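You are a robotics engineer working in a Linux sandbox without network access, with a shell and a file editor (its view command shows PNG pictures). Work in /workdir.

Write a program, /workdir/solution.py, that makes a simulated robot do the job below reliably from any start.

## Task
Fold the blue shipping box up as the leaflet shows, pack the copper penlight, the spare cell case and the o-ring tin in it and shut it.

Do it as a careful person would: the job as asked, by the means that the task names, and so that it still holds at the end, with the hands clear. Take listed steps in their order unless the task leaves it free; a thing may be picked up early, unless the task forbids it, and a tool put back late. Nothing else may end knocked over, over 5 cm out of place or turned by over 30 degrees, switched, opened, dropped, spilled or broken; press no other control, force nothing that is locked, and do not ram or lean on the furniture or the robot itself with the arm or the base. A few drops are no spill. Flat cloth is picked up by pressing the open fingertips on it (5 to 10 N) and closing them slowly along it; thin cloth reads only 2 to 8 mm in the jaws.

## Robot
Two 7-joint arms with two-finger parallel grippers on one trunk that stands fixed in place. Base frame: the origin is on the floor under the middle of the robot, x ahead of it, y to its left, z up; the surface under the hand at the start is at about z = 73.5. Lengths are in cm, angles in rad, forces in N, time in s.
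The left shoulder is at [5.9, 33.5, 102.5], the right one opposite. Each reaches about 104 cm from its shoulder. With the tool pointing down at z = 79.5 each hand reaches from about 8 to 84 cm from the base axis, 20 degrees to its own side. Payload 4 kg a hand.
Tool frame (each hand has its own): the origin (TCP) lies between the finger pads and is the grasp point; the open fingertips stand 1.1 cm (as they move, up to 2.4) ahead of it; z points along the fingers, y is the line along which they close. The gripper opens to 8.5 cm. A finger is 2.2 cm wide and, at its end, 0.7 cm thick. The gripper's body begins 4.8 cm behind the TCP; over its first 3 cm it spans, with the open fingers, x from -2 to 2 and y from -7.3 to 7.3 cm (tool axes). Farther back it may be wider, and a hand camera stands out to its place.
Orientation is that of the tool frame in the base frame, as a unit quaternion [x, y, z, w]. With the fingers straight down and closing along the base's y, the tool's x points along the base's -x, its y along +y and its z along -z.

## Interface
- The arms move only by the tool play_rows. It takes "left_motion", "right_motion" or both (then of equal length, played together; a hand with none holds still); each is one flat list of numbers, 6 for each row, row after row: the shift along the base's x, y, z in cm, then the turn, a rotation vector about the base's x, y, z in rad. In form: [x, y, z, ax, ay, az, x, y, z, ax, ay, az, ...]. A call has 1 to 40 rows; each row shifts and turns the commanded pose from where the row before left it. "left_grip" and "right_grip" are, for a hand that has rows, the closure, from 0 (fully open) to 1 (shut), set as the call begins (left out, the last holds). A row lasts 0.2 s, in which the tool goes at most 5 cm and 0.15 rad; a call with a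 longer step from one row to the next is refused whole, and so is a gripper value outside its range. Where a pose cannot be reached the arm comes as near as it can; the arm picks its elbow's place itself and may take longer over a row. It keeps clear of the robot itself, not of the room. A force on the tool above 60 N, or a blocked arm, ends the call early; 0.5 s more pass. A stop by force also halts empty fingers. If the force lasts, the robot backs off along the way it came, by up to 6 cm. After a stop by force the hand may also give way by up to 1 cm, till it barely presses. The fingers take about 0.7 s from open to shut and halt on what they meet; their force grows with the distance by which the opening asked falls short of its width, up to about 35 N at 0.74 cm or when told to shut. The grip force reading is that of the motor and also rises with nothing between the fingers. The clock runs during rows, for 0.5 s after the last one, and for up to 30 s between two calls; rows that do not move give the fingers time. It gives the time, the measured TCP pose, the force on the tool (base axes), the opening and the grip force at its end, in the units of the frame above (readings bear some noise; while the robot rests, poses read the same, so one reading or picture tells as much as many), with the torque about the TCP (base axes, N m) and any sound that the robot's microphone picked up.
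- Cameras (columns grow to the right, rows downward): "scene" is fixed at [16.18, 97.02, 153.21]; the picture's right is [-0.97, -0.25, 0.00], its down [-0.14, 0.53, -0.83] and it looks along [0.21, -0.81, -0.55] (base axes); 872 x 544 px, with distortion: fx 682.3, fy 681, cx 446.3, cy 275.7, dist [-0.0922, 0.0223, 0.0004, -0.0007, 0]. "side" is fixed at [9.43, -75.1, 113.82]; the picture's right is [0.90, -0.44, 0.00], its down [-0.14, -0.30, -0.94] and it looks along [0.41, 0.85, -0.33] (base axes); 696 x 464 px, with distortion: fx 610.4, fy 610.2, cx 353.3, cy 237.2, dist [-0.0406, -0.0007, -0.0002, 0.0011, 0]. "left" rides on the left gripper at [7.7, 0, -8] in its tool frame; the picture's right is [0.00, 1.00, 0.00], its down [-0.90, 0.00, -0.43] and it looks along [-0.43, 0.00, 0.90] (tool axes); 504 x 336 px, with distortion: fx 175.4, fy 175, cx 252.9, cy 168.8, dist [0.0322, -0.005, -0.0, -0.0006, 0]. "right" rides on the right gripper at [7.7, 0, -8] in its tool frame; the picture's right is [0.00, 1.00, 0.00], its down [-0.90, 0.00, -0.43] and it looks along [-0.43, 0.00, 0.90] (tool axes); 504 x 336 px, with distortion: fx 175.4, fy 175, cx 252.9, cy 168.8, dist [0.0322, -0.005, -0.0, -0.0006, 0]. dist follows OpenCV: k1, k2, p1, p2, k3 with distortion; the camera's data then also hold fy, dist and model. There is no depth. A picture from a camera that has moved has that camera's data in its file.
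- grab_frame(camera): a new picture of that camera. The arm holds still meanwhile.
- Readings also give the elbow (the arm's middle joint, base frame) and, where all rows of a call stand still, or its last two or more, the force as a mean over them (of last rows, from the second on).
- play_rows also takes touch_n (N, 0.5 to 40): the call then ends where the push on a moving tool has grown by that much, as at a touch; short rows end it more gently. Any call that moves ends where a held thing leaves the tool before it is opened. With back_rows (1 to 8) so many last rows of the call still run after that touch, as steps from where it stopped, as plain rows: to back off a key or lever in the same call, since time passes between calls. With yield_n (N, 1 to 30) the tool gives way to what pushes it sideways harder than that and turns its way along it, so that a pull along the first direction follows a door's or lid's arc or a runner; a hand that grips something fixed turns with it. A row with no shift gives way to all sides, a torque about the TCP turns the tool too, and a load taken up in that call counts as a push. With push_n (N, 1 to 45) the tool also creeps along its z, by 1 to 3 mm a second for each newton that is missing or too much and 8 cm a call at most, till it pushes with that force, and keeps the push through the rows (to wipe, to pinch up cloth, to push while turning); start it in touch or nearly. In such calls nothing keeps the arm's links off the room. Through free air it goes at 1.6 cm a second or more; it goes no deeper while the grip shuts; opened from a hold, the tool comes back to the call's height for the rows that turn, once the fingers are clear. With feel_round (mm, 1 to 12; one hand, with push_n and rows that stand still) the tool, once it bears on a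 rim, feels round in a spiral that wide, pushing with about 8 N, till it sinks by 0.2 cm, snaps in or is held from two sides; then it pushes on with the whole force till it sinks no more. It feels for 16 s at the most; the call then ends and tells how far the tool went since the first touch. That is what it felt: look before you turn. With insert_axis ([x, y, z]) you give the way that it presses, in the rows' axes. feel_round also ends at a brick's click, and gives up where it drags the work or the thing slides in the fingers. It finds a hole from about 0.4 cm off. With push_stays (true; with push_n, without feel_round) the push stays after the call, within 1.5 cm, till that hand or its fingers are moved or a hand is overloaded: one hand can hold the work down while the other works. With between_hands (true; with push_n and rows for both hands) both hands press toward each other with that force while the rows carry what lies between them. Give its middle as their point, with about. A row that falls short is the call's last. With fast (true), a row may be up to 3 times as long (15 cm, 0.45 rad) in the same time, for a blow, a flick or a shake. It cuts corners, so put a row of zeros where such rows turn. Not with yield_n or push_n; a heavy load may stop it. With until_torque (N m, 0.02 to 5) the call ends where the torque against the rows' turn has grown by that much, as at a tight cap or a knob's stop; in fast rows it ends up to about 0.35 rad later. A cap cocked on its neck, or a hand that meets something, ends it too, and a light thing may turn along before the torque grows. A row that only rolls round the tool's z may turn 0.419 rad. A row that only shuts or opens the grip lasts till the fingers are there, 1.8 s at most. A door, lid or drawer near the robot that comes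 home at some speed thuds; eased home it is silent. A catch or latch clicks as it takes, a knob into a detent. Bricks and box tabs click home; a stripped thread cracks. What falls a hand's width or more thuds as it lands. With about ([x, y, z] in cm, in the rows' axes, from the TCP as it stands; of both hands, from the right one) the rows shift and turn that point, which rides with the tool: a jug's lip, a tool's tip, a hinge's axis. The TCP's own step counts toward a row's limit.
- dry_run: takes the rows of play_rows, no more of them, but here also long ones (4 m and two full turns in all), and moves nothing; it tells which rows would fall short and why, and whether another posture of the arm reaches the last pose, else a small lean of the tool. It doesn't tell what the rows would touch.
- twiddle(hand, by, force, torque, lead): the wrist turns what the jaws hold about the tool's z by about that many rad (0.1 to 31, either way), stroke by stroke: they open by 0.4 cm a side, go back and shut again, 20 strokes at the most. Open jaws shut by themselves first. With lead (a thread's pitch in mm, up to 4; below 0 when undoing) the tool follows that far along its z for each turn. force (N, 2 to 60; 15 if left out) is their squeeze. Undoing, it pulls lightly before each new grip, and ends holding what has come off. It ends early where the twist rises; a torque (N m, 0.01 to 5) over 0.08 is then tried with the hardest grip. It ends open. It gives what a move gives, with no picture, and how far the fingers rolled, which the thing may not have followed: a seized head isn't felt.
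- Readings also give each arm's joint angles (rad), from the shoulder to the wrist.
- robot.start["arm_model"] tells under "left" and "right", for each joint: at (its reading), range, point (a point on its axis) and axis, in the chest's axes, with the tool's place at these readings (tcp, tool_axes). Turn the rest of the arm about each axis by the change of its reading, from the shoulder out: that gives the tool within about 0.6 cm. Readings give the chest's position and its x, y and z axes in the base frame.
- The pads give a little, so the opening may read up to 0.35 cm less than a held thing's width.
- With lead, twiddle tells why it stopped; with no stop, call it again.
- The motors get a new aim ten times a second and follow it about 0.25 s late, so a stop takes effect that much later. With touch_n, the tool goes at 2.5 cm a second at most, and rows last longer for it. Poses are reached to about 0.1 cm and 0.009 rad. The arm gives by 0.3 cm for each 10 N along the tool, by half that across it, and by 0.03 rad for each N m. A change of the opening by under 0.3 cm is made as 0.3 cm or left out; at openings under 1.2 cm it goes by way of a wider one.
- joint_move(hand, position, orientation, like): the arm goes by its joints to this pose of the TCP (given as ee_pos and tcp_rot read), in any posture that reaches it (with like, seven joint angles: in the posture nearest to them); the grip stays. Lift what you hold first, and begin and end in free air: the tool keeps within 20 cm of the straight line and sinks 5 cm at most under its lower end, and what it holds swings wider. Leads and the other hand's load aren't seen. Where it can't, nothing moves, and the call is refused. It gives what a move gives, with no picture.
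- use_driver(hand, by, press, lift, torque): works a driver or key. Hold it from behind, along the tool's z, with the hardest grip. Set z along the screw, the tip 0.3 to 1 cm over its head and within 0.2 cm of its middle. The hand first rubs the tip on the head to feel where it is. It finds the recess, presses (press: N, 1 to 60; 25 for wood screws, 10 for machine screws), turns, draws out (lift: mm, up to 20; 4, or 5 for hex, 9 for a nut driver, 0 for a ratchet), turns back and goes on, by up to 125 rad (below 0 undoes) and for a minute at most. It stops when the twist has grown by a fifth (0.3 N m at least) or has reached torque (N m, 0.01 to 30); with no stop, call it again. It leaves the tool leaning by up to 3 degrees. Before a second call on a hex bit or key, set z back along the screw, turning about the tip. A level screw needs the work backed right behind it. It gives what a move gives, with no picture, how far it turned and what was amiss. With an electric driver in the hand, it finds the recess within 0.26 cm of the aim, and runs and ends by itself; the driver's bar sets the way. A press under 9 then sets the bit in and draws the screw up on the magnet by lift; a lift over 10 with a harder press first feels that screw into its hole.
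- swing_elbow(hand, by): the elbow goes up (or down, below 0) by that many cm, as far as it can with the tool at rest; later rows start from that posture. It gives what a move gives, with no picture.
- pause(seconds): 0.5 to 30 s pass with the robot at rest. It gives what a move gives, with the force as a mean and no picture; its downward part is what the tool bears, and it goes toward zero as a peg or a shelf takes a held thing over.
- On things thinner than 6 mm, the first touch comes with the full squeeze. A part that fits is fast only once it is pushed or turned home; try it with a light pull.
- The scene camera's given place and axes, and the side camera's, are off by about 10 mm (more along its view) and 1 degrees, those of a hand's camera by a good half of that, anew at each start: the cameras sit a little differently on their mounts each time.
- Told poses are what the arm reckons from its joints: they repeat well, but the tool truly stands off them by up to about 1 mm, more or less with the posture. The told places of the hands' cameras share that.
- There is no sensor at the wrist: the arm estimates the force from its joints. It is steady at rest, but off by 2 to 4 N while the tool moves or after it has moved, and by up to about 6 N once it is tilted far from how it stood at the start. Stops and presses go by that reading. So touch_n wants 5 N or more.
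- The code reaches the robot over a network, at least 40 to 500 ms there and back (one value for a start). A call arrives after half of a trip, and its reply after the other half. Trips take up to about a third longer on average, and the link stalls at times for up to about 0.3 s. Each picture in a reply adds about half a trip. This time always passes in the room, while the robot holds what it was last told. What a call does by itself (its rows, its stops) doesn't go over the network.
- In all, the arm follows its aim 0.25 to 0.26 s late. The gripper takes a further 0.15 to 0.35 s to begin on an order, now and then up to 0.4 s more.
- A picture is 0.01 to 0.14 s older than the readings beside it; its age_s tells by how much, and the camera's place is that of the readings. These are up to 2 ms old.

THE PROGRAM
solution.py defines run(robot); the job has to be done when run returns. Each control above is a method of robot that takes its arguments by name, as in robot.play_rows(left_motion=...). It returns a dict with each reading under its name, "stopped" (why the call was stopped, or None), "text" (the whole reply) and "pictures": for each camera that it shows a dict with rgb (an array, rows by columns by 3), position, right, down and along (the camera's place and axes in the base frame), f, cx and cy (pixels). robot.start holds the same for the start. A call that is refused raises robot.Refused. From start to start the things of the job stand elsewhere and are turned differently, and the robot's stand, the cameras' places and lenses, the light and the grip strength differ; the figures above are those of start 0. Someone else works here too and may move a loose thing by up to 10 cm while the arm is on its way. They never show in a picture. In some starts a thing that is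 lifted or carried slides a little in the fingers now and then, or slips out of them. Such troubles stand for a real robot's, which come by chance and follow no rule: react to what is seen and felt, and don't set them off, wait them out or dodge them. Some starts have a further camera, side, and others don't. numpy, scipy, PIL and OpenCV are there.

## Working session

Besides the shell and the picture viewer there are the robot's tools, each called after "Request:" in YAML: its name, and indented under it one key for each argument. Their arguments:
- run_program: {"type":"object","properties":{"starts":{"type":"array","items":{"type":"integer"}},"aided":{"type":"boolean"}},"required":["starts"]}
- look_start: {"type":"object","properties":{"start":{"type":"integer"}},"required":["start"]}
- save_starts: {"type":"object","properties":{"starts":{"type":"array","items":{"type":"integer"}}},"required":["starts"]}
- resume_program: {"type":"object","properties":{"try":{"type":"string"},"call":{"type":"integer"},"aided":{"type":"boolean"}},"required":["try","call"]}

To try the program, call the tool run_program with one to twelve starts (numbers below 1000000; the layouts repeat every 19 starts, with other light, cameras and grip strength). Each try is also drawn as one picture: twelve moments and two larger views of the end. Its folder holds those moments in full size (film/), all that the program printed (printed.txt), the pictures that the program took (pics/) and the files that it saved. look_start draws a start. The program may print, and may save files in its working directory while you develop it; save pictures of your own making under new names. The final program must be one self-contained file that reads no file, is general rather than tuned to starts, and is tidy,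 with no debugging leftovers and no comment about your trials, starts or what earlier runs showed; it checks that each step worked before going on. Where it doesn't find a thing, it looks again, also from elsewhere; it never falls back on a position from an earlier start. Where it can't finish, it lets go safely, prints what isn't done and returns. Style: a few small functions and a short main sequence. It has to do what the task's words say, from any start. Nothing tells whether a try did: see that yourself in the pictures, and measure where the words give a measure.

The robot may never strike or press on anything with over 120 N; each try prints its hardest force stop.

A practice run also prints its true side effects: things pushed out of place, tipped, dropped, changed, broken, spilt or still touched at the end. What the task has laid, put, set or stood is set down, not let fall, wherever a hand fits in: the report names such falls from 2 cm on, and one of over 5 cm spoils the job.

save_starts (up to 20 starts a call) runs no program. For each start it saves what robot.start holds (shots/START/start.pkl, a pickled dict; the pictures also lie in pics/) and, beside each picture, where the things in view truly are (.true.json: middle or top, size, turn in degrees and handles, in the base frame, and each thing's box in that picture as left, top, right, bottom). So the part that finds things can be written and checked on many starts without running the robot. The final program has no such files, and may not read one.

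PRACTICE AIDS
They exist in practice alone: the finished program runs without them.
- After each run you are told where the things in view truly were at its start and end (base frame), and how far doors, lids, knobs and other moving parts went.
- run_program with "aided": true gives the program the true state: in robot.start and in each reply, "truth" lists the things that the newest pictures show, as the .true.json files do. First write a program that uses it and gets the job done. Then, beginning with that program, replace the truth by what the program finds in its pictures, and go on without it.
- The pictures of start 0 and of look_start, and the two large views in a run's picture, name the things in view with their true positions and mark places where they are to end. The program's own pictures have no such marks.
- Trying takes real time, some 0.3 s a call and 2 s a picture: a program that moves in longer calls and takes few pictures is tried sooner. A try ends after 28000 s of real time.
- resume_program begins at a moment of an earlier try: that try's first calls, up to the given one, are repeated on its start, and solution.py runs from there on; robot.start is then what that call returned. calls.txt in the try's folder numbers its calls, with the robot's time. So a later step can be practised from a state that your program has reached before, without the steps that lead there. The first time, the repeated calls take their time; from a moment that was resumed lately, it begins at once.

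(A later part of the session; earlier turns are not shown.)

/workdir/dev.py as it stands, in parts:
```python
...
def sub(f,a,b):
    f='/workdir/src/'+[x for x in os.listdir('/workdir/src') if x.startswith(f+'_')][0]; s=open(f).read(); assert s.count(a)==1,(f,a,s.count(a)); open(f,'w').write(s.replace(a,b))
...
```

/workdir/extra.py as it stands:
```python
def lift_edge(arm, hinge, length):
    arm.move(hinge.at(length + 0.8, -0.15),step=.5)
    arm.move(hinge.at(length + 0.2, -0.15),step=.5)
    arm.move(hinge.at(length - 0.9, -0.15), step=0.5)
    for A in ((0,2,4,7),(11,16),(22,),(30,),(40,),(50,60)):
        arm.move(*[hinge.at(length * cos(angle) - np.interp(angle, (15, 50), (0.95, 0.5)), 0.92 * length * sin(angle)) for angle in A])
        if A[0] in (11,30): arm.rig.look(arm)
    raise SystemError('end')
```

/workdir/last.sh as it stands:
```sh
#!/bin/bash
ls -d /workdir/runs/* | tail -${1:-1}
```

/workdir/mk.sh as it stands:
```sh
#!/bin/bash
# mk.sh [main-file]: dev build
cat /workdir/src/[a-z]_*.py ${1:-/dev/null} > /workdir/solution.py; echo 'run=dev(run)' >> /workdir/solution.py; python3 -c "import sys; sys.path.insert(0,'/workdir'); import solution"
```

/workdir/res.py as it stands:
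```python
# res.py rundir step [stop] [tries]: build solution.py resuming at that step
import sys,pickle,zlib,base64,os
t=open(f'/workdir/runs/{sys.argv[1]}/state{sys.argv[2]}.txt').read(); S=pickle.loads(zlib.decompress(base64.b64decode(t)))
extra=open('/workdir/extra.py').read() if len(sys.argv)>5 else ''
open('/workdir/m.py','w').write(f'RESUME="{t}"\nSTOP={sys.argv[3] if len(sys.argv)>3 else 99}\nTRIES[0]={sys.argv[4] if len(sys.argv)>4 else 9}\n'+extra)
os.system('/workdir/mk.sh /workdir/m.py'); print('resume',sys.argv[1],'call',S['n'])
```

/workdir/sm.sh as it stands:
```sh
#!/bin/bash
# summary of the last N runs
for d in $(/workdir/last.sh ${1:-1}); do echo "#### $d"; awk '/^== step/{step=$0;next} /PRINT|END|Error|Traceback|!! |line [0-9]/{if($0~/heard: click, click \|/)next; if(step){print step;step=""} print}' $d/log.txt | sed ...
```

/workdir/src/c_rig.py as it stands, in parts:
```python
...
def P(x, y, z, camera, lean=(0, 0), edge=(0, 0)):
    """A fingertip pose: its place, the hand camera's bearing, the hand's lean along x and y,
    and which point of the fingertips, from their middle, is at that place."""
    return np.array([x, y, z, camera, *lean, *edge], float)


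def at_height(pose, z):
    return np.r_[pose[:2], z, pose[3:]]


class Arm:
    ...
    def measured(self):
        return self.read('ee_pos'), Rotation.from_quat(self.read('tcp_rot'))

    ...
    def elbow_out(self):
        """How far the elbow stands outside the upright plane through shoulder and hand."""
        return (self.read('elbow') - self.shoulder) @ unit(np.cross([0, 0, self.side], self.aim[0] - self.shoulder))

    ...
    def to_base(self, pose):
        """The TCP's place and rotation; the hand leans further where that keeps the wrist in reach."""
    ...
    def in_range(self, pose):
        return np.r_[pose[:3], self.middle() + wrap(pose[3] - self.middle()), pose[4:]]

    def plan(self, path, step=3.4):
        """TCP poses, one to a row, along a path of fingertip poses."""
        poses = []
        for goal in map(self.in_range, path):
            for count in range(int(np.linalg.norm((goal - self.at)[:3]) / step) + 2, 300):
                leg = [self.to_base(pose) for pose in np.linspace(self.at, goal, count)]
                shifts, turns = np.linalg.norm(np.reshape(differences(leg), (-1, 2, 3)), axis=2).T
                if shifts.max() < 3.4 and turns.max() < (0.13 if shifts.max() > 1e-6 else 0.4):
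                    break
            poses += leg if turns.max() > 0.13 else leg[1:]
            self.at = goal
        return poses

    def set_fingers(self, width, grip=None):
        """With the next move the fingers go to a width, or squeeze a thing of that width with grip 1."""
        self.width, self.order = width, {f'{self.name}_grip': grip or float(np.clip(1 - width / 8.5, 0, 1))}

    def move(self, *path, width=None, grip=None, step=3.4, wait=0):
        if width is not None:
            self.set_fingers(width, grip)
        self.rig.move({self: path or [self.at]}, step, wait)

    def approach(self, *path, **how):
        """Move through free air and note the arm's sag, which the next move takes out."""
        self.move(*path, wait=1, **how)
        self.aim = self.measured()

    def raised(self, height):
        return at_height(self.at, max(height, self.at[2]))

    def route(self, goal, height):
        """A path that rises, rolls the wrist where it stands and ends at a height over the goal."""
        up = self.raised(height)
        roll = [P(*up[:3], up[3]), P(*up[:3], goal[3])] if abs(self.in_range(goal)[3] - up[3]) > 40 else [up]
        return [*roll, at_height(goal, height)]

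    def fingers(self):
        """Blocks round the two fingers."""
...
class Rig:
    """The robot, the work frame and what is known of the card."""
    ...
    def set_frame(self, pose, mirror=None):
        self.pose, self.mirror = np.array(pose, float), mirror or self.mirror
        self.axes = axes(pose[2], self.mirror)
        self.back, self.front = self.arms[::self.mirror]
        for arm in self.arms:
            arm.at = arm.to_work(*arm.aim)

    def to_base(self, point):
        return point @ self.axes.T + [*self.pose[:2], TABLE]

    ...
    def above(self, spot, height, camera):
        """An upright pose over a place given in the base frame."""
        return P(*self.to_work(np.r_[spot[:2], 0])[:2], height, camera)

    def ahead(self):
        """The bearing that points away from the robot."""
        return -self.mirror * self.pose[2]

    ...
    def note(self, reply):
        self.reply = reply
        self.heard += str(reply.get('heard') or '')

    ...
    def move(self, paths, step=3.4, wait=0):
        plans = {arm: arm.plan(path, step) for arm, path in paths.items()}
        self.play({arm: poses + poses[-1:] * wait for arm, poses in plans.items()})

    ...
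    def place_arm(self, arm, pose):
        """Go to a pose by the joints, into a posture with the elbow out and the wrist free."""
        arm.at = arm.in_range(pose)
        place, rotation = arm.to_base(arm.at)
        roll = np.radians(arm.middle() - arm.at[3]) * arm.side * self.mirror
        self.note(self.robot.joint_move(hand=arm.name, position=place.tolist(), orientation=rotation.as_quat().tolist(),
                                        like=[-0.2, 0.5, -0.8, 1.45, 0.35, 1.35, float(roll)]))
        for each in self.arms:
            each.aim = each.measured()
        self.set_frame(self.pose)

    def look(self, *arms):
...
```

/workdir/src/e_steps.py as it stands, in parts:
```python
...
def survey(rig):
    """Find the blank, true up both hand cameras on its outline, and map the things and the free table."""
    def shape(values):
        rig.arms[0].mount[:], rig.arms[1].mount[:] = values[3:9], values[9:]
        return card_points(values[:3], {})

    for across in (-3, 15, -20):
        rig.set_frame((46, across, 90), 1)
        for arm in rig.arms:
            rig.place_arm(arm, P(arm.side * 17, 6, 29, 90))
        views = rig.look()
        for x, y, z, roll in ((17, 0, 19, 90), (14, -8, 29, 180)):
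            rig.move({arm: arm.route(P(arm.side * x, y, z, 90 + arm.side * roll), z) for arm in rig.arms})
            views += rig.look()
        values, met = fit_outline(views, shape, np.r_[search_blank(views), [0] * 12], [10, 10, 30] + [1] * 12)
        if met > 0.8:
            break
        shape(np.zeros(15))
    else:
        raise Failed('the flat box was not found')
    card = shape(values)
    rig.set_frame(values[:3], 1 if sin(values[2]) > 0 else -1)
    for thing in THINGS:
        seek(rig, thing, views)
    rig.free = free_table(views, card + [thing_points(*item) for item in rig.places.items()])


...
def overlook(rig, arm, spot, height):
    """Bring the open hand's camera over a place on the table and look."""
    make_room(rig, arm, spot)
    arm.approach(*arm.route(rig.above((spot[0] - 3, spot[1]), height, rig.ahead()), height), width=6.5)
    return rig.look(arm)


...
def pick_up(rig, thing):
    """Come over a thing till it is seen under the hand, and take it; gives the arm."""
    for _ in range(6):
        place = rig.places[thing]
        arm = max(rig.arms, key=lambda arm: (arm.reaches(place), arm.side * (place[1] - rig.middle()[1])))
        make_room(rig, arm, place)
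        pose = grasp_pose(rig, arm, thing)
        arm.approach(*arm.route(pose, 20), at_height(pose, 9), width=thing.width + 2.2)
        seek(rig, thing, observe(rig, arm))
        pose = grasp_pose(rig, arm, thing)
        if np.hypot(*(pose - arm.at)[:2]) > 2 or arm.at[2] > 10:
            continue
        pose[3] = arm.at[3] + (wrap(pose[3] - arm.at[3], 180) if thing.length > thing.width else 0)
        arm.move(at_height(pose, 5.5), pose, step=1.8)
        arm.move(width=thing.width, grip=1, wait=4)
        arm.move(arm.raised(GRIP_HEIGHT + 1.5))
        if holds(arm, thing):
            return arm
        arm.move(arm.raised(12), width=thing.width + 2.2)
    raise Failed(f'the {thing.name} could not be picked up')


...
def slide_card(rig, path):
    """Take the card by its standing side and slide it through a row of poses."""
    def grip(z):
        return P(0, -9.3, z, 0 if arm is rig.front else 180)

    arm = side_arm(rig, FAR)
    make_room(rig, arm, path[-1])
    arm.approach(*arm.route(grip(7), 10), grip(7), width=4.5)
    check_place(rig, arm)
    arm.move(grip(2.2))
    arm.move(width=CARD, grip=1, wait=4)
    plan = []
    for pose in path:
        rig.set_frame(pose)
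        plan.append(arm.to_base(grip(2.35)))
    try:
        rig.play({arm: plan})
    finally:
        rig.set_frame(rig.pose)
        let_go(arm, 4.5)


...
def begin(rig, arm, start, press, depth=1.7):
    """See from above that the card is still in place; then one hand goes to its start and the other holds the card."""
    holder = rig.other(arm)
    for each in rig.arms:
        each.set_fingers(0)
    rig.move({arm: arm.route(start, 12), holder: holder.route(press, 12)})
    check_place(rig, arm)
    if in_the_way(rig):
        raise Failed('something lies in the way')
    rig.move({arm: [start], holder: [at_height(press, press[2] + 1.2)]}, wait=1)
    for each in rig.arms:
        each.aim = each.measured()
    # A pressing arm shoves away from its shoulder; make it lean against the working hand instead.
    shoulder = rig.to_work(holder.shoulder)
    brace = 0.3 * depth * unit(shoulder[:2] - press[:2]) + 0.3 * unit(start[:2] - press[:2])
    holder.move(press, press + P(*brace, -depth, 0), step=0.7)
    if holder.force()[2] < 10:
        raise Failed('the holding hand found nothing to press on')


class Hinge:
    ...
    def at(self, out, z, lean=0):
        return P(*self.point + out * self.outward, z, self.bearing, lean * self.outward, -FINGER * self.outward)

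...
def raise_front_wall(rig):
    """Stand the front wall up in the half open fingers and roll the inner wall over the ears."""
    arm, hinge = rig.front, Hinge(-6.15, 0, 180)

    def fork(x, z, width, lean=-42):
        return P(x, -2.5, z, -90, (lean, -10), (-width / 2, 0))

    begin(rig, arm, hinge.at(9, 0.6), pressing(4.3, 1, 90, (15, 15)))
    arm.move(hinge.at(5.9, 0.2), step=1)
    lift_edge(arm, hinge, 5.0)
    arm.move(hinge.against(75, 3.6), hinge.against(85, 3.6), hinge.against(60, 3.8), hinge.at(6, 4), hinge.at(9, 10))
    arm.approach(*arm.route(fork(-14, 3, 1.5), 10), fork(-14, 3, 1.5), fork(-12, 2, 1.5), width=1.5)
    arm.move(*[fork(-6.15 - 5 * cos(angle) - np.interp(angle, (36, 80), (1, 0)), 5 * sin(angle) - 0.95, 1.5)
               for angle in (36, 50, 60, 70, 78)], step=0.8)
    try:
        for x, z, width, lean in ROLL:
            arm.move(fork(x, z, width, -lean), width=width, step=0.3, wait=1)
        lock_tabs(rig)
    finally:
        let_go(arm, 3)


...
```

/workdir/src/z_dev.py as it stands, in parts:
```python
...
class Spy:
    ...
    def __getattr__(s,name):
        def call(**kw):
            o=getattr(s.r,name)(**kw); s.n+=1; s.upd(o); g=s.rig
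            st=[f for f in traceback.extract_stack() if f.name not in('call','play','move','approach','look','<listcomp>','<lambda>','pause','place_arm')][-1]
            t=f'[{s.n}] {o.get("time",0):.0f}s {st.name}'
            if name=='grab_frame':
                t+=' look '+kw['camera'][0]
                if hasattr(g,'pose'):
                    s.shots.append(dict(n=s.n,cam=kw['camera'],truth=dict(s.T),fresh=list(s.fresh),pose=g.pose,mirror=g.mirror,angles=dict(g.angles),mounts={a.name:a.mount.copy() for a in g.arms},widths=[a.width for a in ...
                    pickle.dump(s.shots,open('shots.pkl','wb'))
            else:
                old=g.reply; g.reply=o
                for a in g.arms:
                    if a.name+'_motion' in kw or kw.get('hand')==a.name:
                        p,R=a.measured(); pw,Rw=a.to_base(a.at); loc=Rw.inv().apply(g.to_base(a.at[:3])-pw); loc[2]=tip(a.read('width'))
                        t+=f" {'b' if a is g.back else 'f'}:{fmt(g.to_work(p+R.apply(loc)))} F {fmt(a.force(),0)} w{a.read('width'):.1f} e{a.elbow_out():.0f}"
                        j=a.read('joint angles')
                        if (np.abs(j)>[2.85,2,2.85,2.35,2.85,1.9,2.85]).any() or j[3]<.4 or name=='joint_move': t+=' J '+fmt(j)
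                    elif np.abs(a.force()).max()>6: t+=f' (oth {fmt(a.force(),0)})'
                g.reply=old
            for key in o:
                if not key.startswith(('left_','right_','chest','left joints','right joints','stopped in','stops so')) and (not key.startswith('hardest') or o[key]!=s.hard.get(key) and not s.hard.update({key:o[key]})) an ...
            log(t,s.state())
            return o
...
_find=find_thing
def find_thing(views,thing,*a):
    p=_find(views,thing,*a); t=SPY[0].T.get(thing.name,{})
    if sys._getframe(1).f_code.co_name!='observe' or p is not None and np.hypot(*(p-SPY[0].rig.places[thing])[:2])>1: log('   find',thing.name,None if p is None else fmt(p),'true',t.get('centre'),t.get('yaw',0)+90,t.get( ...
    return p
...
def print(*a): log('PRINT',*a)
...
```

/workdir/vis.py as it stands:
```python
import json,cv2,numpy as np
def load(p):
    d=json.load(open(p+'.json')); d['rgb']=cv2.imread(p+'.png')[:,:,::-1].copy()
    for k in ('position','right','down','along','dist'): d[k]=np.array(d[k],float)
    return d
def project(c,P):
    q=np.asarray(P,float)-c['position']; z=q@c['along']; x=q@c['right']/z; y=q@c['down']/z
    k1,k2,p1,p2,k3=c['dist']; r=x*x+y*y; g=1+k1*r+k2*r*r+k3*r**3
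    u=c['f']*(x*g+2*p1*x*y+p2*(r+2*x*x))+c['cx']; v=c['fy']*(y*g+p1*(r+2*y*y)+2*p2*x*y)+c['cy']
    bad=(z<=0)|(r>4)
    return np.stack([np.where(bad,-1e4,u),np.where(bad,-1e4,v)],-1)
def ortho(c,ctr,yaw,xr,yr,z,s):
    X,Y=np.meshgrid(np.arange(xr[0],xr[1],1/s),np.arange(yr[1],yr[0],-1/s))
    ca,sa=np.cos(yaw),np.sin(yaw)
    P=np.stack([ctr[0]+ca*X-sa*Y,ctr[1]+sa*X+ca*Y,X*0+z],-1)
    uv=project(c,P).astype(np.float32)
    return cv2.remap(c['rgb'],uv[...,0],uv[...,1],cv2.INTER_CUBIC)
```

Request:
resume_program:
  try: "048_start27"
  call: 10
  aided: true

```text
start 27: the program ran to its end; ended at 19 s after 2 calls; force stops 0; side effects: none; picture: runs/049_start27/film.png
truly, at the start (base frame, cm): blue shipping box middle [36.0, 1.2, 73.6], turned -93.0 degrees; copper penlight middle [51.9, 26.6, 74.5], turned -28.0 degrees; blue shipping box inside top [36.2, 1.1, 73.8], turned -93.0 degrees; spare cell case middle [53.7, -16.6, 74.4], turned 51.0 degrees; o-ring tin middle [25.7, -17.3, 74.4], turned -113.0 degrees; burnt board middle [50.5, -31.5, 74.9], turned -90.0 degrees; lamp thumb nut middle [41.5, -45.0, 82.3], turned -90.0 degrees; blue shipping box left back ear middle [45.1, 12.3, 73.6], turned to 0.0 degrees (shut 90.0, open 0.0); ribbed parts rest middle [40.0, -31.5, 74.1], turned -90.0 degrees; blue shipping box left side middle [36.6, 12.7, 73.6], turned to 0.0 degrees (shut 90.0, open 0.0); blue shipping box right lid wing middle [52.4, -10.1, 73.6], turned to 0.0 degrees (shut 90.0, open 0.0); blue shipping box right back ear middle [44.0, -10.8, 73.6], turned to 0.0 degrees (shut 90.0, open 0.0); blue shipping box left lid wing middle [53.4, 10.8, 73.6], turned to 0.0 degrees (shut 90.0, open 0.0); blue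 shipping box back wall middle [44.6, 0.7, 73.6], turned to -0.0 degrees (shut 90.0, open 0.0); blue shipping box right side middle [35.5, -10.4, 73.6], turned to 0.0 degrees (shut 90.0, open 0.0); blue shipping box lid middle [52.7, 0.3, 73.6], turned to -0.0 degrees (shut 90.0, open 0.0)
truly, at the end (base frame, cm): blue shipping box middle [36.0, 1.2, 73.6], turned -93.0 degrees; copper penlight middle [51.9, 26.6, 74.5], turned -28.0 degrees; blue shipping box inside top [36.2, 1.1, 73.8], turned -93.0 degrees; spare cell case middle [53.7, -16.6, 74.4], turned 51.0 degrees; o-ring tin middle [25.7, -17.3, 74.4], turned -113.0 degrees; yellow fuse middle [45.5, 39.5, 75.6], turned -90.0 degrees; fuse stand middle [45.5, 39.5, 74.2], turned -90.0 degrees; blue shipping box left lid wing middle [53.4, 10.8, 73.6], turned to 0.0 degrees (shut 90.0, open 0.0); blue shipping box left back ear middle [45.1, 12.3, 73.6], turned to 0.0 degrees (shut 90.0, open 0.0); blue shipping box left side middle [36.6, 12.7, 73.6], turned to 0.0 degrees (shut 90.0, open 0.0); brass thumb nut middle [49.5, 48.0, 74.2], turned -90.0 degrees; spacer sleeve middle [41.0, 46.5, 75.8], turned -90.0 degrees; pack cell middle [32.6, 40.8, 77.1], turned -90.0 degrees; pack cell middle [32.6, 45.0, 77.1], turned -90.0 degrees; blue shipping box lid middle [52.7, 0.3, 73.6], turned to -0.0 degrees (shut 90.0, open 0.0); pack cell middle [28.4, 40.8, 77.1], turned -90.0 degrees
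truly, parts that move: blue shipping box left back ear turns from 90 (shut) to 0 (open) degrees: 0 at the start, 0 to 0 on the way, 0 at the end; blue shipping box left side turns from 90 (shut) to 0 (open) degrees: 0 at the start, 0 to 0 on the way, 0 at the end; blue shipping box right lid wing turns from 90 (shut) to 0 (open) degrees: 0 at the start, 0 to 0 on the way, 0 at the end; blue shipping box right back ear turns from 90 (shut) to 0 (open) degrees: 0 at the start, 0 to 0 on the way, 0 at the end; blue shipping box left lid wing turns from 90 (shut) to 0 (open) degrees: 0 at the start, 0 to 0 on the way, 0 at the end; blue shipping box back wall turns from 90 (shut) to 0 (open) degrees: -0 at the start, -0 to -0 on the way, -0 at the end; blue shipping box right side turns from 90 (shut) to 0 (open) degrees: 0 at the start, 0 to 0 on the way, 0 at the end; blue shipping box lid turns from 90 (shut) to 0 (open) degrees: -0 at the start, -0 to -0 on the way, -0 at the end
```

```bash
cd /workdir && grep -v ' look \|^   ' $(./last.sh)/log.txt | sed 's/ F [-0-9,]*//g; s/ w[0-9.]* / /g; s/(oth [-0-9,]*)//' | cut -c1-130; cat > solution.py <<'E'
def run(robot):
    for k,v in robot.start.items():
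        if 'elbow' in k or 'joint' in k or 'ee_pos' in k: print(k,v)
E
```

```text
== step 1 call 10 fold a side up
[11] 18s pick_up f:14.77,-26.31,8.94 e7 | box -0.1,-0.2 0
angles[next(iter(expected))] > least, expected)
  File "solution.py", line 1177, in attempt
  File "solution.py", line 1023, in attempt
  File "solution.py", line 1176, in counted
  File "solution.py", line 1037, in work
  File "solution.py", line 783, in arrange
  File "solution.py", line 742, in put_aside
  File "solution.py", line 665, in pick_up
  File "solution.py", line 557, in observe
TypeError: find_thing() got an unexpected keyword argument 'tolerance'
```

Request:
resume_program:
  try: "048_start27"
  call: 39

```text
start 27: the program ran to its end; ended at 66 s after 0 calls; force stops 0; side effects: box is still touched; picture: runs/050_start27/film.png
truly, at the start (base frame, cm): blue shipping box middle [36.0, 1.2, 73.6], turned -93.0 degrees; copper penlight middle [51.9, 26.6, 74.5], turned -28.0 degrees; blue shipping box inside top [36.2, 1.1, 73.8], turned -93.0 degrees; spare cell case middle [53.7, -16.6, 74.4], turned 51.0 degrees; o-ring tin middle [25.7, -17.3, 74.4], turned -113.0 degrees; burnt board middle [50.5, -31.5, 74.9], turned -90.0 degrees; lamp thumb nut middle [41.5, -45.0, 82.3], turned -90.0 degrees; blue shipping box left back ear middle [45.1, 12.3, 73.6], turned to 0.0 degrees (shut 90.0, open 0.0); ribbed parts rest middle [40.0, -31.5, 74.1], turned -90.0 degrees; blue shipping box left side middle [36.6, 12.7, 73.6], turned to 0.0 degrees (shut 90.0, open 0.0); blue shipping box right lid wing middle [52.4, -10.1, 73.6], turned to 0.0 degrees (shut 90.0, open 0.0); blue shipping box right back ear middle [44.0, -10.8, 73.6], turned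 to 0.0 degrees (shut 90.0, open 0.0); blue shipping box left lid wing middle [53.4, 10.8, 73.6], turned to 0.0 degrees (shut 90.0, open 0.0); blue shipping box back wall middle [44.6, 0.7, 73.6], turned to -0.0 degrees (shut 90.0, open 0.0); blue shipping box right side middle [35.5, -10.4, 73.6], turned to 0.0 degrees (shut 90.0, open 0.0); blue shipping box lid middle [52.7, 0.3, 73.6], turned to -0.0 degrees (shut 90.0, open 0.0)
truly, at the end (base frame, cm): blue shipping box middle [36.0, 1.2, 73.6], turned -93.0 degrees; copper penlight middle [56.1, 27.7, 74.5], turned 32.0 degrees; blue shipping box inside top [36.2, 1.1, 73.8], turned -93.0 degrees; spare cell case middle [57.7, -20.5, 74.4], turned 157.0 degrees; o-ring tin middle [25.7, -17.3, 74.4], turned -113.0 degrees; blue shipping box left side middle [36.6, 12.7, 73.6], turned to 0.0 degrees (shut 90.0, open 0.0); blue shipping box right side middle [35.5, -10.4, 73.6], turned to 0.1 degrees (shut 90.0, open 0.0); blue shipping box back wall middle [44.6, 0.7, 73.6], turned to 0.1 degrees (shut 90.0, open 0.0); blue shipping box front wall middle [27.5, 1.6, 73.6], turned to 0.0 degrees (shut 90.0, open 0.0); blue shipping box left back ear middle [45.1, 12.3, 73.6], turned to 0.1 degrees (shut 90.0, open 0.0); blue shipping box left front ear middle [27.9, 13.1, 73.7], turned to -0.0 degrees (shut 90.0, open 0.0); blue shipping box wall top middle [24.7, 1.7, 73.7], turned to -0.0 degrees (shut 90.0, open 0.0); blue shipping box right back ear middle [44.0, -10.8, 73.6], turned to 0.1 degrees (shut 90.0, open 0.0); blue shipping box right front ear middle [26.7, -9.9, 73.7], turned to 0.0 degrees (shut 90.0, open 0.0); blue shipping box inner wall middle [22.1, 1.9, 73.7], turned to -0.0 degrees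 (shut 90.0, open 0.0); blue shipping box lid middle [52.7, 0.3, 73.7], turned to -0.0 degrees (shut 90.0, open 0.0)
truly, parts that move: blue shipping box left back ear turns from 90 (shut) to 0 (open) degrees: 0 at the start, 0 to 0.1 on the way, 0.1 at the end; blue shipping box left side turns from 90 (shut) to 0 (open) degrees: 0 at the start, 0 to 0 on the way, 0 at the end; blue shipping box right lid wing turns from 90 (shut) to 0 (open) degrees: 0 at the start, 0 to 0 on the way, 0 at the end; blue shipping box right back ear turns from 90 (shut) to 0 (open) degrees: 0 at the start, 0 to 0.1 on the way, 0.1 at the end; blue shipping box left lid wing turns from 90 (shut) to 0 (open) degrees: 0 at the start, 0 to 0 on the way, 0 at the end; blue shipping box back wall turns from 90 (shut) to 0 (open) degrees: -0 at the start, -0 to 0.1 on the way, 0.1 at the end; blue shipping box right side turns from 90 (shut) to 0 (open) degrees: 0 at the start, 0 to 0.1 on the way, 0.1 at the end; blue shipping box lid turns from 90 (shut) to 0 (open) degrees: -0 at the start, -0 to -0 on the way, -0 at the end
left_ee_pos [36.88, 17.09, 76.57]
left_joint angles [1.066, 0.752, 0.853, 2.21, -1.021, 0.651, -0.974]
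left_elbow [20.7, 7.91, 132.92]
right_ee_pos [35.94, -1.71, 76.35]
right_joint angles [1.414, 1.148, 1.319, 2.192, -1.646, 1.351, -0.846]
right_elbow [13.0, 5.0, 119.21]
right joints allow a turn about the tool's z of [1.222, -4.014]
```

```bash
cd /workdir && python3 - <<'E'
from dev import *
sub('z',"def find_thing(views,thing,*a):\n    p=_find(views,thing,*a)","def find_thing(views,thing,**a):\n    p=_find(views,thing,**a)")
sub('z',"if (np.abs(j)>","if ALLJ[0] or (np.abs(j)>")
sub('z',"SPY=[]\n","SPY=[]; ALLJ=[0]\n")
E
echo 'ALLJ[0]=1' > extra.py; python3 res.py 048_start27 1 3 1 x
```

```text
resume 048_start27 call 10
```

Request:
resume_program:
  try: "048_start27"
  call: 10
  aided: true

```text
start 27: the program ran to its end; ended at 151 s after 64 calls; force stops 0; side effects: none; picture: runs/051_start27/film.png
truly, at the start (base frame, cm): blue shipping box middle [36.0, 1.2, 73.6], turned -93.0 degrees; copper penlight middle [51.9, 26.6, 74.5], turned -28.0 degrees; blue shipping box inside top [36.2, 1.1, 73.8], turned -93.0 degrees; spare cell case middle [53.7, -16.6, 74.4], turned 51.0 degrees; o-ring tin middle [25.7, -17.3, 74.4], turned -113.0 degrees; burnt board middle [50.5, -31.5, 74.9], turned -90.0 degrees; lamp thumb nut middle [41.5, -45.0, 82.3], turned -90.0 degrees; blue shipping box left back ear middle [45.1, 12.3, 73.6], turned to 0.0 degrees (shut 90.0, open 0.0); ribbed parts rest middle [40.0, -31.5, 74.1], turned -90.0 degrees; blue shipping box left side middle [36.6, 12.7, 73.6], turned to 0.0 degrees (shut 90.0, open 0.0); blue shipping box right lid wing middle [52.4, -10.1, 73.6], turned to 0.0 degrees (shut 90.0, open 0.0); blue shipping box right back ear middle [44.0, -10.8, 73.6], turned to 0.0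 degrees (shut 90.0, open 0.0); blue shipping box left lid wing middle [53.4, 10.8, 73.6], turned to 0.0 degrees (shut 90.0, open 0.0); blue shipping box back wall middle [44.6, 0.7, 73.6], turned to -0.0 degrees (shut 90.0, open 0.0); blue shipping box right side middle [35.5, -10.4, 73.6], turned to 0.0 degrees (shut 90.0, open 0.0); blue shipping box lid middle [52.7, 0.3, 73.6], turned to -0.0 degrees (shut 90.0, open 0.0)
truly, at the end (base frame, cm): blue shipping box middle [40.2, 8.7, 73.7], turned -180.0 degrees; copper penlight middle [56.2, 27.7, 74.5], turned 34.0 degrees; blue shipping box inside top [40.2, 8.5, 73.8], turned -180.0 degrees; spare cell case middle [57.7, -20.6, 74.4], turned 156.0 degrees; o-ring tin middle [25.7, -17.3, 74.4], turned -113.0 degrees; blue shipping box right front ear middle [33.3, 14.5, 76.7], turned to 89.6 degrees (shut 90.0, open 0.0); blue shipping box left front ear middle [49.8, 17.4, 76.0], turned to -0.6 degrees (shut 90.0, open 0.0); blue shipping box wall top middle [40.2, 20.0, 73.7], turned to -0.0 degrees (shut 90.0, open 0.0); blue shipping box front wall middle [40.2, 17.2, 73.7], turned to 0.0 degrees (shut 90.0, open 0.0); blue shipping box lid middle [40.3, -8.0, 73.7], turned to 0.0 degrees (shut 90.0, open 0.0); blue shipping box lid flap middle [40.3, -15.6, 73.7], turned to -0.0 degrees (shut 90.0, open 0.0); blue shipping box inner wall middle [40.2, 22.7, 73.7], turned to -0.0 degrees (shut 90.0, open 0.0); blue shipping box left side middle [49.8, 8.7, 76.0], turned to 80.0 degrees (shut 90.0, open 0.0); blue shipping box right side middle [30.4, 8.6, 76.0], turned to 74.4 degrees (shut 90.0, open 0.0); blue shipping box left lid wing middle [50.7, -8.2, 73.7], turned to 0.1 degrees (shut 90.0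, open 0.0); blue shipping box right lid wing middle [29.8, -8.3, 73.7], turned to 0.3 degrees (shut 90.0, open 0.0)
truly, parts that move: blue shipping box left back ear turns from 90 (shut) to 0 (open) degrees: 0 at the start, -6.1 to 0.1 on the way, -0.6 at the end; blue shipping box left side turns from 90 (shut) to 0 (open) degrees: 0 at the start, 0 to 137.5 on the way, 80 at the end; blue shipping box right lid wing turns from 90 (shut) to 0 (open) degrees: 0 at the start, 0 to 0.3 on the way, 0.3 at the end; blue shipping box right back ear turns from 90 (shut) to 0 (open) degrees: 0 at the start, -4.1 to 0.2 on the way, -0.9 at the end; blue shipping box left lid wing turns from 90 (shut) to 0 (open) degrees: 0 at the start, 0 to 0.1 on the way, 0.1 at the end; blue shipping box back wall turns from 90 (shut) to 0 (open) degrees: -0 at the start, -0 to 0.2 on the way, 0 at the end; blue shipping box right side turns from 90 (shut) to 0 (open) degrees: 0 at the start, 0 to 136.5 on the way, 74.4 at the end; blue shipping box lid turns from 90 (shut) to 0 (open) degrees: -0 at the start, -0 to 0.2 on the way, 0 at the end
```

```bash
cd /workdir && grep -v ' look \|^   ' $(./last.sh)/log.txt | sed 's/ F [-0-9,]*//g; s/ w[0-9.]* / /g; s/(oth [-0-9,]*)//; s/\(\.[0-9]\)[0-9]/\1/g' | cut -c1-170
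```

```text
== step 1 call 10 fold a side up
[11] 18s pick_up f:14.7,-26.3,8.9 e7 J -0.1,0.6,-0.3,1.7,0.3,0.8,1.6 | box -0.1,-0.2 0
[13] 20s pick_up f:14.5,-26.2,0.6 e7 J -0.0,0.7,-0.3,1.7,0.3,0.6,1.5 | 
[14] 22s pick_up f:14.6,-26.3,0.6 e7 J -0.0,0.7,-0.3,1.7,0.3,0.6,1.5 | 
[15] 23s pick_up f:14.6,-26.4,2.1 e7 J -0.1,0.7,-0.3,1.7,0.3,0.6,1.5 | 
[16] 26s carry f:18.5,-27.5,3.5 e2 J 0.0,0.7,-0.0,1.6,0.0,0.7,0.8 | 
[17] 27s set_down f:18.5,-27.5,1.6 e2 J 0.0,0.7,-0.0,1.6,0.0,0.7,0.8 | 
[18] 28s set_down f:18.6,-27.6,0.6 e2 J 0.0,0.8,-0.0,1.6,0.0,0.7,0.8 | 
[19] 31s let_go f:18.6,-27.6,0.4 e2 J 0.0,0.8,-0.0,1.6,0.0,0.6,0.8 | 
[20] 32s let_go f:18.6,-27.6,12.0 e2 J 0.0,0.6,-0.1,1.5,0.0,0.9,0.8 | 
[22] 36s pick_up b:18.3,16.8,8.9 e-20 J 0.9,0.9,1.1,1.6,-0.9,1.2,-0.2 | 
[24] 38s pick_up b:18.4,16.7,0.6 e-21 J 0.9,1.0,1.0,1.6,-1.0,1.1,-0.2 | 
[25] 41s pick_up b:18.4,16.8,0.5 e-21 J 0.9,1.0,1.0,1.6,-1.0,1.1,-0.2 | 
[26] 42s pick_up b:18.4,16.7,2.1 e-20 J 0.9,1.0,1.1,1.6,-1.0,1.1,-0.2 | 
[27] 46s carry b:22.6,20.5,3.6 e-13 J 0.6,0.9,0.7,1.5,-0.7,0.9,1.4 | 
[28] 47s set_down b:22.5,20.4,1.6 e-13 J 0.6,0.9,0.7,1.5,-0.7,0.9,1.4 | 
[29] 48s set_down b:22.6,20.5,0.6 e-13 J 0.6,0.9,0.7,1.5,-0.7,0.9,1.4 | 
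[30] 50s let_go b:22.6,20.5,0.4 e-13 J 0.6,0.9,0.7,1.5,-0.7,0.9,1.4 | 
[31] 51s let_go b:22.5,20.5,12.0 e-13 J 0.6,0.7,0.8,1.4,-0.6,1.1,1.3 | 
[33] 57s begin f:0.0,-14.9,12.0 e-8 J 1.0,0.3,0.7,2.1,-0.3,0.7,-1.6 b:-0.0,3.0,12.0 e-20 J 1.5,0.8,1.4,2.0,-1.2,1.3,-1.1 | 
[35] 59s begin f:0.0,-14.9,0.6 e-7 J 0.7,0.6,0.4,2.2,-0.6,0.4,-1.3 b:-0.0,3.0,1.5 e-20 J 1.4,1.0,1.2,2.1,-1.5,1.2,-0.8 | 
[36] 61s begin b:0.0,3.0,0.1 e-19 J 1.3,1.0,1.2,2.1,-1.6,1.2,-0.8 | 
[37] 63s lift_edge f:0.0,-14.0,-0.0 e-8 J 0.8,0.6,0.4,2.1,-0.6,0.4,-1.3  | 
[38] 66s lift_edge f:0.0,-11.4,3.5 e-9 J 0.9,0.6,0.5,2.1,-0.5,0.5,-1.5  | fS=64
[39] 74s crease f:0.0,-6.5,2.7 e-9 J 1.0,0.6,0.5,2.0,-0.6,0.5,-1.6  | fS=138 fEf=-6 fEb=-6
[40] 76s crease f:0.0,-13.0,4.8 e-9 J 0.9,0.5,0.5,2.1,-0.5,0.5,-1.4  | fS=80 fEf=-1 fEb=-1
[41] 79s stand_back f:4.2,-15.0,20.0 e-8 J 1.0,0.3,0.7,1.8,-0.2,1.0,-1.6 b:5.6,14.9,20.0 e-24 J 1.4,0.8,1.6,1.8,-0.8,1.4,-1.2 | 
== step 2 call 43 fold a side up
[44] 81s make_room b:9.0,19.9,22.0 e-22 J 1.2,0.7,1.6,1.7,-0.7,1.4,-1.1 | 
[45] 85s slide_card f:0.0,-9.3,7.0 e5 J 0.4,0.5,-0.2,2.0,0.2,0.6,-0.8 | 
[47] 86s slide_card f:0.0,-9.2,2.1 e5 J 0.4,0.6,-0.2,2.0,0.3,0.4,-0.8 | 
[48] 88s slide_card f:0.0,-9.3,2.2 e5 J 0.4,0.6,-0.2,2.0,0.3,0.4,-0.8 | fS=90
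[49] 94s slide_card f:0.0,-9.3,2.3 e13 J 0.1,0.8,-0.6,1.6,0.6,0.8,0.5 | 
[50] 95s let_go f:0.0,-9.3,2.4 e13 J 0.1,0.8,-0.6,1.6,0.6,0.8,0.5 | fS=80
[51] 97s let_go f:0.0,-9.3,12.0 e13 J 0.0,0.7,-0.7,1.5,0.5,1.0,0.6 | 
[52] 99s stand_back f:-10.1,-0.0,20.0 e11 J -0.3,0.4,-0.9,1.8,0.3,1.0,0.7 b:19.8,-0.0,20.0 e-24 J 1.4,0.8,1.6,1.7,-0.8,1.4,-1.3 | 
[55] 106s begin f:0.0,-3.0,11.9 e1 J 0.5,0.7,0.1,1.4,-0.2,1.3,-0.3 b:-0.0,14.9,11.9 e19 J 0.5,0.8,-1.1,1.7,0.8,1.1,1.2 | box -0.1,0.0 0
[57] 109s begin f:0.0,-3.0,1.5 e2 J 0.5,0.8,0.1,1.5,-0.2,1.1,-0.2 b:-0.0,14.8,0.5 e20 J 0.5,1.0,-0.9,1.8,1.0,0.9,1.1 | 
[58] 110s begin f:0.0,-3.0,0.1 e2 J 0.5,0.8,0.1,1.5,-0.2,1.0,-0.2 | 
[59] 112s lift_edge  b:-0.0,13.9,-0.0 e20 J 0.5,1.0,-0.9,1.7,1.0,0.9,1.1 | 
[60] 115s lift_edge  b:-0.0,11.4,3.6 e20 J 0.5,0.9,-1.0,1.7,0.9,1.0,1.2 | nS=63
[61] 123s crease  b:0.0,6.5,2.8 e19 J 0.4,1.0,-1.0,1.6,0.9,1.0,1.3 | nS=136 nEf=-4 nEb=-4
[62] 125s crease  b:0.0,13.0,4.9 e20 J 0.5,0.9,-1.0,1.7,0.9,1.0,1.2 | nS=79 nEf=-1 nEb=-1
[63] 128s stand_back f:-10.1,-0.0,20.0 e-1 J 0.5,0.2,0.1,1.8,-0.0,1.0,-0.3 b:19.9,0.0,20.0 e21 J -0.2,0.7,-1.3,1.7,0.7,1.3,1.8 | 
== step 3 call 65 fold an ear in
[66] 136s begin f:-10.6,12.2,12.0 e16 J -0.4,0.4,-1.4,2.4,0.9,0.8,1.4 b:9.0,-0.0,12.0 e-11 J 1.2,0.6,0.9,1.8,-0.9,0.9,-1.4 | 
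[68] 138s begin f:-10.6,12.2,0.8 e16 J 0.0,0.7,-0.9,2.5,1.4,0.6,0.9 b:9.1,-0.0,1.5 e-11 J 1.1,0.8,0.7,1.9,-1.2,0.8,-1.1 | 
[69] 140s begin b:8.9,-0.0,0.2 e-11 J 1.1,0.8,0.7,1.9,-1.2,0.7,-1.1 | 
[70] 145s fold_ear f:-1.8,8.1,1.3 e16 J 0.1,0.8,-0.9,2.2,1.3,0.7,1.0  | nS=75 nEf=164
[71] 147s fold_ear f:-7.9,5.8,2.0 e16 J -0.0,0.7,-0.9,2.3,1.4,0.6,1.1  | nEf=90
[72] 150s stand_back f:-10.1,-0.0,20.0 e20 J -0.4,0.6,-1.4,1.8,0.6,1.2,2.0 b:19.8,0.0,20.0 e-15 J 1.3,0.5,1.1,1.7,-0.5,1.1,-1.5 | box -0.2,0.2 0
END stop
```

```bash
cd /workdir && python3 - <<'E'
from dev import *
sub('c','''    def route(self, goal, height):
        """A path that rises, rolls the wrist where it stands and ends at a height over the goal."""
        up = self.raised(height)
        roll = [P(*up[:3], up[3]), P(*up[:3], goal[3])] if abs(self.in_range(goal)[3] - up[3]) > 40 else [up]
        return [*roll, at_height(goal, height)]

''','')
sub('c','''        self.note(self.robot.joint_move(hand=arm.name, position=place.tolist(), orientation=rotation.as_quat().tolist(),
                                        like=[-0.2, 0.5, -0.8, 1.45, 0.35, 1.35, float(roll)]))
        for each in self.arms:
            each.aim = each.measured()
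        self.set_frame(self.pose)
''','''        with suppress(self.robot.Refused):
            self.note(self.robot.joint_move(hand=arm.name, position=place.tolist(), orientation=rotation.as_quat().tolist(),
                                            like=[-0.2, 0.5, -0.8, 1.45, 0.35, 1.35, float(roll)]))
        for each in self.arms:
            each.aim = each.measured()
        self.set_frame(self.pose)

    def hover(self, goals, height):
        """Bring free hands to a height over their goals. Wrists roll by the joints, as rows would swing the elbows."""
        for arm, goal in goals.items():
            if abs(arm.in_range(goal)[3] - arm.at[3]) > 35 or not 2 < arm.elbow_out() < 22:
                if arm.at[2] < 19:
                    arm.move(arm.raised(20))
                self.place_arm(arm, P(*arm.at[:3], goal[3]))
        self.move({arm: [arm.raised(height), at_height(goal, height)] for arm, goal in goals.items()})
''')
sub('c','''                if shifts.max() < 3.4 and turns.max() < (0.13 if shifts.max() > 1e-6 else 0.4):
                    break
            poses += leg if turns.max() > 0.13 else leg[1:]
''','''                if shifts.max() < 3.4 and turns.max() < 0.13:
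                    break
            poses += leg[1:]
''')
sub('e',"rig.move({arm: arm.route(P(arm.side * x, y, z, 90 + arm.side * roll), z) for arm in rig.arms})","rig.hover({arm: P(arm.side * x, y, z, camera) for arm in rig.arms}, z)")
sub('e',"for x, y, z, roll in ((17, 0, 19, 90), (14, -8, 29, 180)):","for x, y, z, roll in ((17, 0, 19, 90), (14, -8, 29, 180)):")
sub('e',"P(arm.side * x, y, z, camera)","P(arm.side * x, y, z, 90 + arm.side * roll)")
sub('e',"    arm.approach(*arm.route(rig.above((spot[0] - 3, spot[1]), height, rig.ahead()), height), width=6.5)\n","    arm.set_fingers(6.5)\n    rig.hover({arm: rig.above((spot[0] - 3, spot[1]), height, rig.ahead())}, height)\n")
sub('e',"        arm.approach(*arm.route(pose, 20), at_height(pose, 9), width=thing.width + 2.2)\n","        rig.hover({arm: pose}, 20)\n        arm.approach(at_height(pose, 9), width=thing.width + 2.2)\n")
sub('e',"    arm.approach(*arm.route(grip(7), 10), grip(7), width=4.5)\n","    rig.hover({arm: grip(7)}, 10)\n    arm.approach(grip(7), width=4.5)\n")
sub('e',"    rig.move({arm: arm.route(start, 12), holder: holder.route(press, 12)})\n","    rig.hover({arm: start, holder: press}, 12)\n")
sub('e',"arm.approach(*arm.route(fork(-14, 3, 1.5), 10), fork(-14, 3, 1.5),","arm.approach(fork(-14, 10, 1.5), fork(-14, 3, 1.5),")
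sub('z',"'pause','place_arm')","'pause','place_arm','hover')")
sub('z'," or name=='joint_move'","")
E
echo 'TRIES[0]=2' > m.py; ./mk.sh m.py
```

```text
(no output)
```

Request:
run_program:
  starts: [34,29]
  aided: true

```text
start 34: the program ran to its end; ended at 765 s after 328 calls; force stops 1, the hardest at 63 N; side effects: none; picture: runs/052_start34/film.png
truly, at the start (base frame, cm): blue shipping box middle [48.5, 2.0, 73.6], turned 18.0 degrees; copper penlight middle [65.0, 16.0, 74.5], turned -124.0 degrees; blue shipping box inside top [48.5, 2.2, 73.8], turned 18.0 degrees; spare cell case middle [66.4, -12.3, 74.4], turned -20.0 degrees; o-ring tin middle [67.8, 3.1, 74.4], turned 121.0 degrees; blue shipping box inner wall middle [52.9, -11.3, 73.6], turned to -0.0 degrees (shut 90.0, open 0.0); blue shipping box wall top middle [52.1, -8.7, 73.6], turned to -0.0 degrees (shut 90.0, open 0.0); blue shipping box front wall middle [51.2, -6.1, 73.6], turned to -0.0 degrees (shut 90.0, open 0.0); blue shipping box left front ear middle [40.3, -9.9, 73.6], turned to -0.0 degrees (shut 90.0, open 0.0); blue shipping box right lid wing middle [53.2, 21.3, 73.6], turned to 0.0 degrees (shut 90.0, open 0.0); pack cell middle [42.6, 35.8, 77.1], turned -90.0 degrees; blue shipping box lid middle [43.3, 17.8, 73.6], turned to -0.0 degrees (shut 90.0, open 0.0); yellow fuse middle [55.5, 34.5, 75.6], turned -90.0 degrees; blue shipping box lid flap middle [41.0, 25.0, 73.6], turned to 0.0 degrees (shut 90.0, open 0.0); blue shipping box right back ear middle [56.8, 13.7, 73.6], turned to 0.0 degrees (shut 90.0, open 0.0); pack cell middle [38.4, 35.8, 77.1], turned -90.0 degrees
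truly, at the end (base frame, cm): blue shipping box middle [45.4, -11.8, 73.6], turned -3.0 degrees; copper penlight middle [43.7, -8.4, 74.8], turned -90.0 degrees; blue shipping box inside top [45.4, -11.6, 73.8], turned -3.0 degrees; spare cell case middle [42.1, -12.6, 74.7], turned -93.0 degrees; o-ring tin middle [50.6, -12.7, 74.7], turned -59.0 degrees; blue shipping box lid flap middle [45.6, -7.3, 88.3], turned to 78.1 degrees (shut 90.0, open 0.0); blue shipping box wall top middle [45.1, -17.6, 78.5], turned to 78.5 degrees (shut 90.0, open 0.0); blue shipping box lid middle [45.8, -4.0, 82.9], turned to 52.6 degrees (shut 90.0, open 0.0); blue shipping box right lid wing middle [54.4, -6.2, 82.7], turned to 87.9 degrees (shut 90.0, open 0.0); blue shipping box left lid wing middle [36.9, -5.4, 82.7], turned to 87.6 degrees (shut 90.0, open 0.0); blue shipping box inner wall middle [45.1, -17.3, 76.2], turned to 100.5 degrees (shut 90.0, open 0.0); blue shipping box front wall middle [45.1, -18.0, 76.1], turned to 89.5 degrees (shut 90.0, open 0.0); blue shipping box right front ear middle [51.4, -17.9, 76.1], turned to 89.6 degrees (shut 90.0, open 0.0); blue shipping box left front ear middle [38.9, -17.3, 76.1], turned to 89.6 degrees (shut 90.0, open 0.0); blue shipping box right side middle [54.6, -12.2, 76.1], turned to 88.9 degrees (shut 90.0, open 0.0); blue shipping box left side middle [36.2, -11.4, 76.1], turned to 89.1 degrees (shut 90.0, open 0.0)
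truly, parts that move: blue shipping box inner wall turns from 90 (shut) to 0 (open) degrees: -0 at the start, -0 to 122.7 on the way, 100.5 at the end; blue shipping box wall top turns from 90 (shut) to 0 (open) degrees: -0 at the start, -0 to 80.5 on the way, 78.5 at the end; blue shipping box front wall turns from 90 (shut) to 0 (open) degrees: -0 at the start, -0.1 to 94.5 on the way, 89.5 at the end; blue shipping box left front ear turns from 90 (shut) to 0 (open) degrees: -0 at the start, -3.1 to 163.6 on the way, 89.6 at the end; blue shipping box right lid wing turns from 90 (shut) to 0 (open) degrees: 0 at the start, 0 to 160.2 on the way, 87.9 at the end; blue shipping box lid turns from 90 (shut) to 0 (open) degrees: -0 at the start, -0.3 to 92.8 on the way, 52.6 at the end; blue shipping box lid flap turns from 90 (shut) to 0 (open) degrees: 0 at the start, 0 to 139.1 on the way, 78.1 at the end; blue shipping box right back ear turns from 90 (shut) to 0 (open) degrees: 0 at the start, -2.8 to 161.6 on the way, 88.2 at the end

start 29: the program ran to its end; ended at 737 s after 296 calls; force stops 0; side effects: none; picture: runs/052_start29/film.png
truly, at the start (base frame, cm): blue shipping box middle [54.1, -3.6, 73.6], turned -117.0 degrees; copper penlight middle [71.9, 15.4, 74.5], turned 86.0 degrees; blue shipping box inside top [54.3, -3.6, 73.8], turned -117.0 degrees; spare cell case middle [59.8, -27.7, 74.4], turned 5.0 degrees; o-ring tin middle [44.6, -29.4, 74.4], turned 175.0 degrees; blue shipping box right back ear middle [56.4, -17.7, 73.6], turned to 0.0 degrees (shut 90.0, open 0.0); blue shipping box right side middle [48.8, -13.8, 73.6], turned to 0.0 degrees (shut 90.0, open 0.0); blue shipping box left front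 ear middle [51.7, 10.7, 73.6], turned to -0.0 degrees (shut 90.0, open 0.0); blue shipping box inner wall middle [41.7, 2.9, 73.6], turned to -0.0 degrees (shut 90.0, open 0.0); blue shipping box wall top middle [44.1, 1.6, 73.6], turned to -0.0 degrees (shut 90.0, open 0.0); blue shipping box right lid wing middle [64.3, -20.6, 73.6], turned to 0.0 degrees (shut 90.0, open 0.0); blue shipping box front wall middle [46.5, 0.4, 73.6], turned to -0.0 degrees (shut 90.0, open 0.0); blue shipping box right front ear middle [41.0, -9.8, 73.6], turned to -0.0 degrees (shut 90.0, open 0.0); ribbed parts rest middle [55.0, -41.5, 74.1], turned -90.0 degrees; blue shipping box left side middle [59.4, 6.7, 73.6], turned to 0.0 degrees (shut 90.0, open 0.0); blue shipping box back wall middle [61.7, -7.5, 73.6], turned to -0.0 degrees (shut 90.0, open 0.0)
truly, at the end (base frame, cm): blue shipping box middle [49.8, 5.0, 73.6], turned -179.0 degrees; copper penlight middle [48.5, 1.2, 74.8], turned -83.0 degrees; blue shipping box inside top [49.8, 4.9, 73.8], turned -179.0 degrees; spare cell case middle [46.6, 6.1, 74.7], turned -89.0 degrees; o-ring tin middle [55.1, 5.5, 74.7], turned 104.0 degrees; blue shipping box lid flap middle [49.9, 0.3, 88.3], turned to 80.5 degrees (shut 90.0, open 0.0); blue shipping box wall top middle [49.7, 10.9, 78.5], turned to 78.2 degrees (shut 90.0, open 0.0); blue shipping box lid middle [50.0, -2.9, 82.9], turned to 52.0 degrees (shut 90.0, open 0.0); blue shipping box left lid wing middle [58.6, -1.0, 82.8], turned to 90.4 degrees (shut 90.0, open 0.0); blue shipping box right lid wing middle [41.2, -1.3, 82.8], turned to 89.7 degrees (shut 90.0, open 0.0); blue shipping box inner wall middle [49.7, 10.5, 76.2], turned to 100.8 degrees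 (shut 90.0, open 0.0); blue shipping box front wall middle [49.7, 11.2, 76.1], turned to 89.5 degrees (shut 90.0, open 0.0); blue shipping box left front ear middle [56.0, 11.0, 76.1], turned to 89.6 degrees (shut 90.0, open 0.0); blue shipping box right front ear middle [43.5, 10.8, 76.1], turned to 89.6 degrees (shut 90.0, open 0.0); blue shipping box left side middle [59.0, 5.2, 76.1], turned to 89.6 degrees (shut 90.0, open 0.0); blue shipping box right side middle [40.7, 4.9, 76.1], turned to 89.6 degrees (shut 90.0, open 0.0)
truly, parts that move: blue shipping box right back ear turns from 90 (shut) to 0 (open) degrees: 0 at the start, -2.7 to 162.4 on the way, 88.9 at the end; blue shipping box right side turns from 90 (shut) to 0 (open) degrees: 0 at the start, 0 to 135.8 on the way, 89.6 at the end; blue shipping box left front ear turns from 90 (shut) to 0 (open) degrees: -0 at the start, -1.4 to 163.2 on the way, 89.6 at the end; blue shipping box inner wall turns from 90 (shut) to 0 (open) degrees: -0 at the start, -0.1 to 129.4 on the way, 100.8 at the end; blue shipping box wall top turns from 90 (shut) to 0 (open) degrees: -0 at the start, -0 to 80.2 on the way, 78.2 at the end; blue shipping box right lid wing turns from 90 (shut) to 0 (open) degrees: 0 at the start, 0 to 158.4 on the way, 89.7 at the end; blue shipping box front wall turns from 90 (shut) to 0 (open) degrees: -0 at the start, -0.1 to 93.5 on the way, 89.5 at the end; blue shipping box right front ear turns from 90 (shut) to 0 (open) degrees: -0 at the start, -2.7 to 160.8 on the way, 89.6 at the end
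```

```bash
cd /workdir; ./sm.sh 2
```

```text
#### /workdir/runs/052_start29
== step 16 call 274 shut the lid
PRINT shut the lid: the box has moved
END no more tries
[294] 736s
#### /workdir/runs/052_start34
== step 8 call 134 lock the front wall
PRINT lock the front wall: the tabs did not click
[178] 442s raise_front_wall f:-6.60,-2.47,1.61 F -1,0,-0 w3.9 e37 !! stopped: stopped in row 5 (right hand): the held thing left the tool | FW=86 TOP=44 IW=81 nS=85 fS=85
== step 16 call 302 shut the lid
[325] 761s shut b:-0.52,-0.39,14.15 F 3,1,4 e11 !! stopped: stopped in row 21 (left hand): the force on the tool passed its limit at 63 N  | box -0.4,-0.2 -0 tilt8 LID=59 fW=88
PRINT shut the lid: stopped in row 21 (left hand): the force on the tool passed its limit at 63 N 
END no more tries
[326] 764s
```

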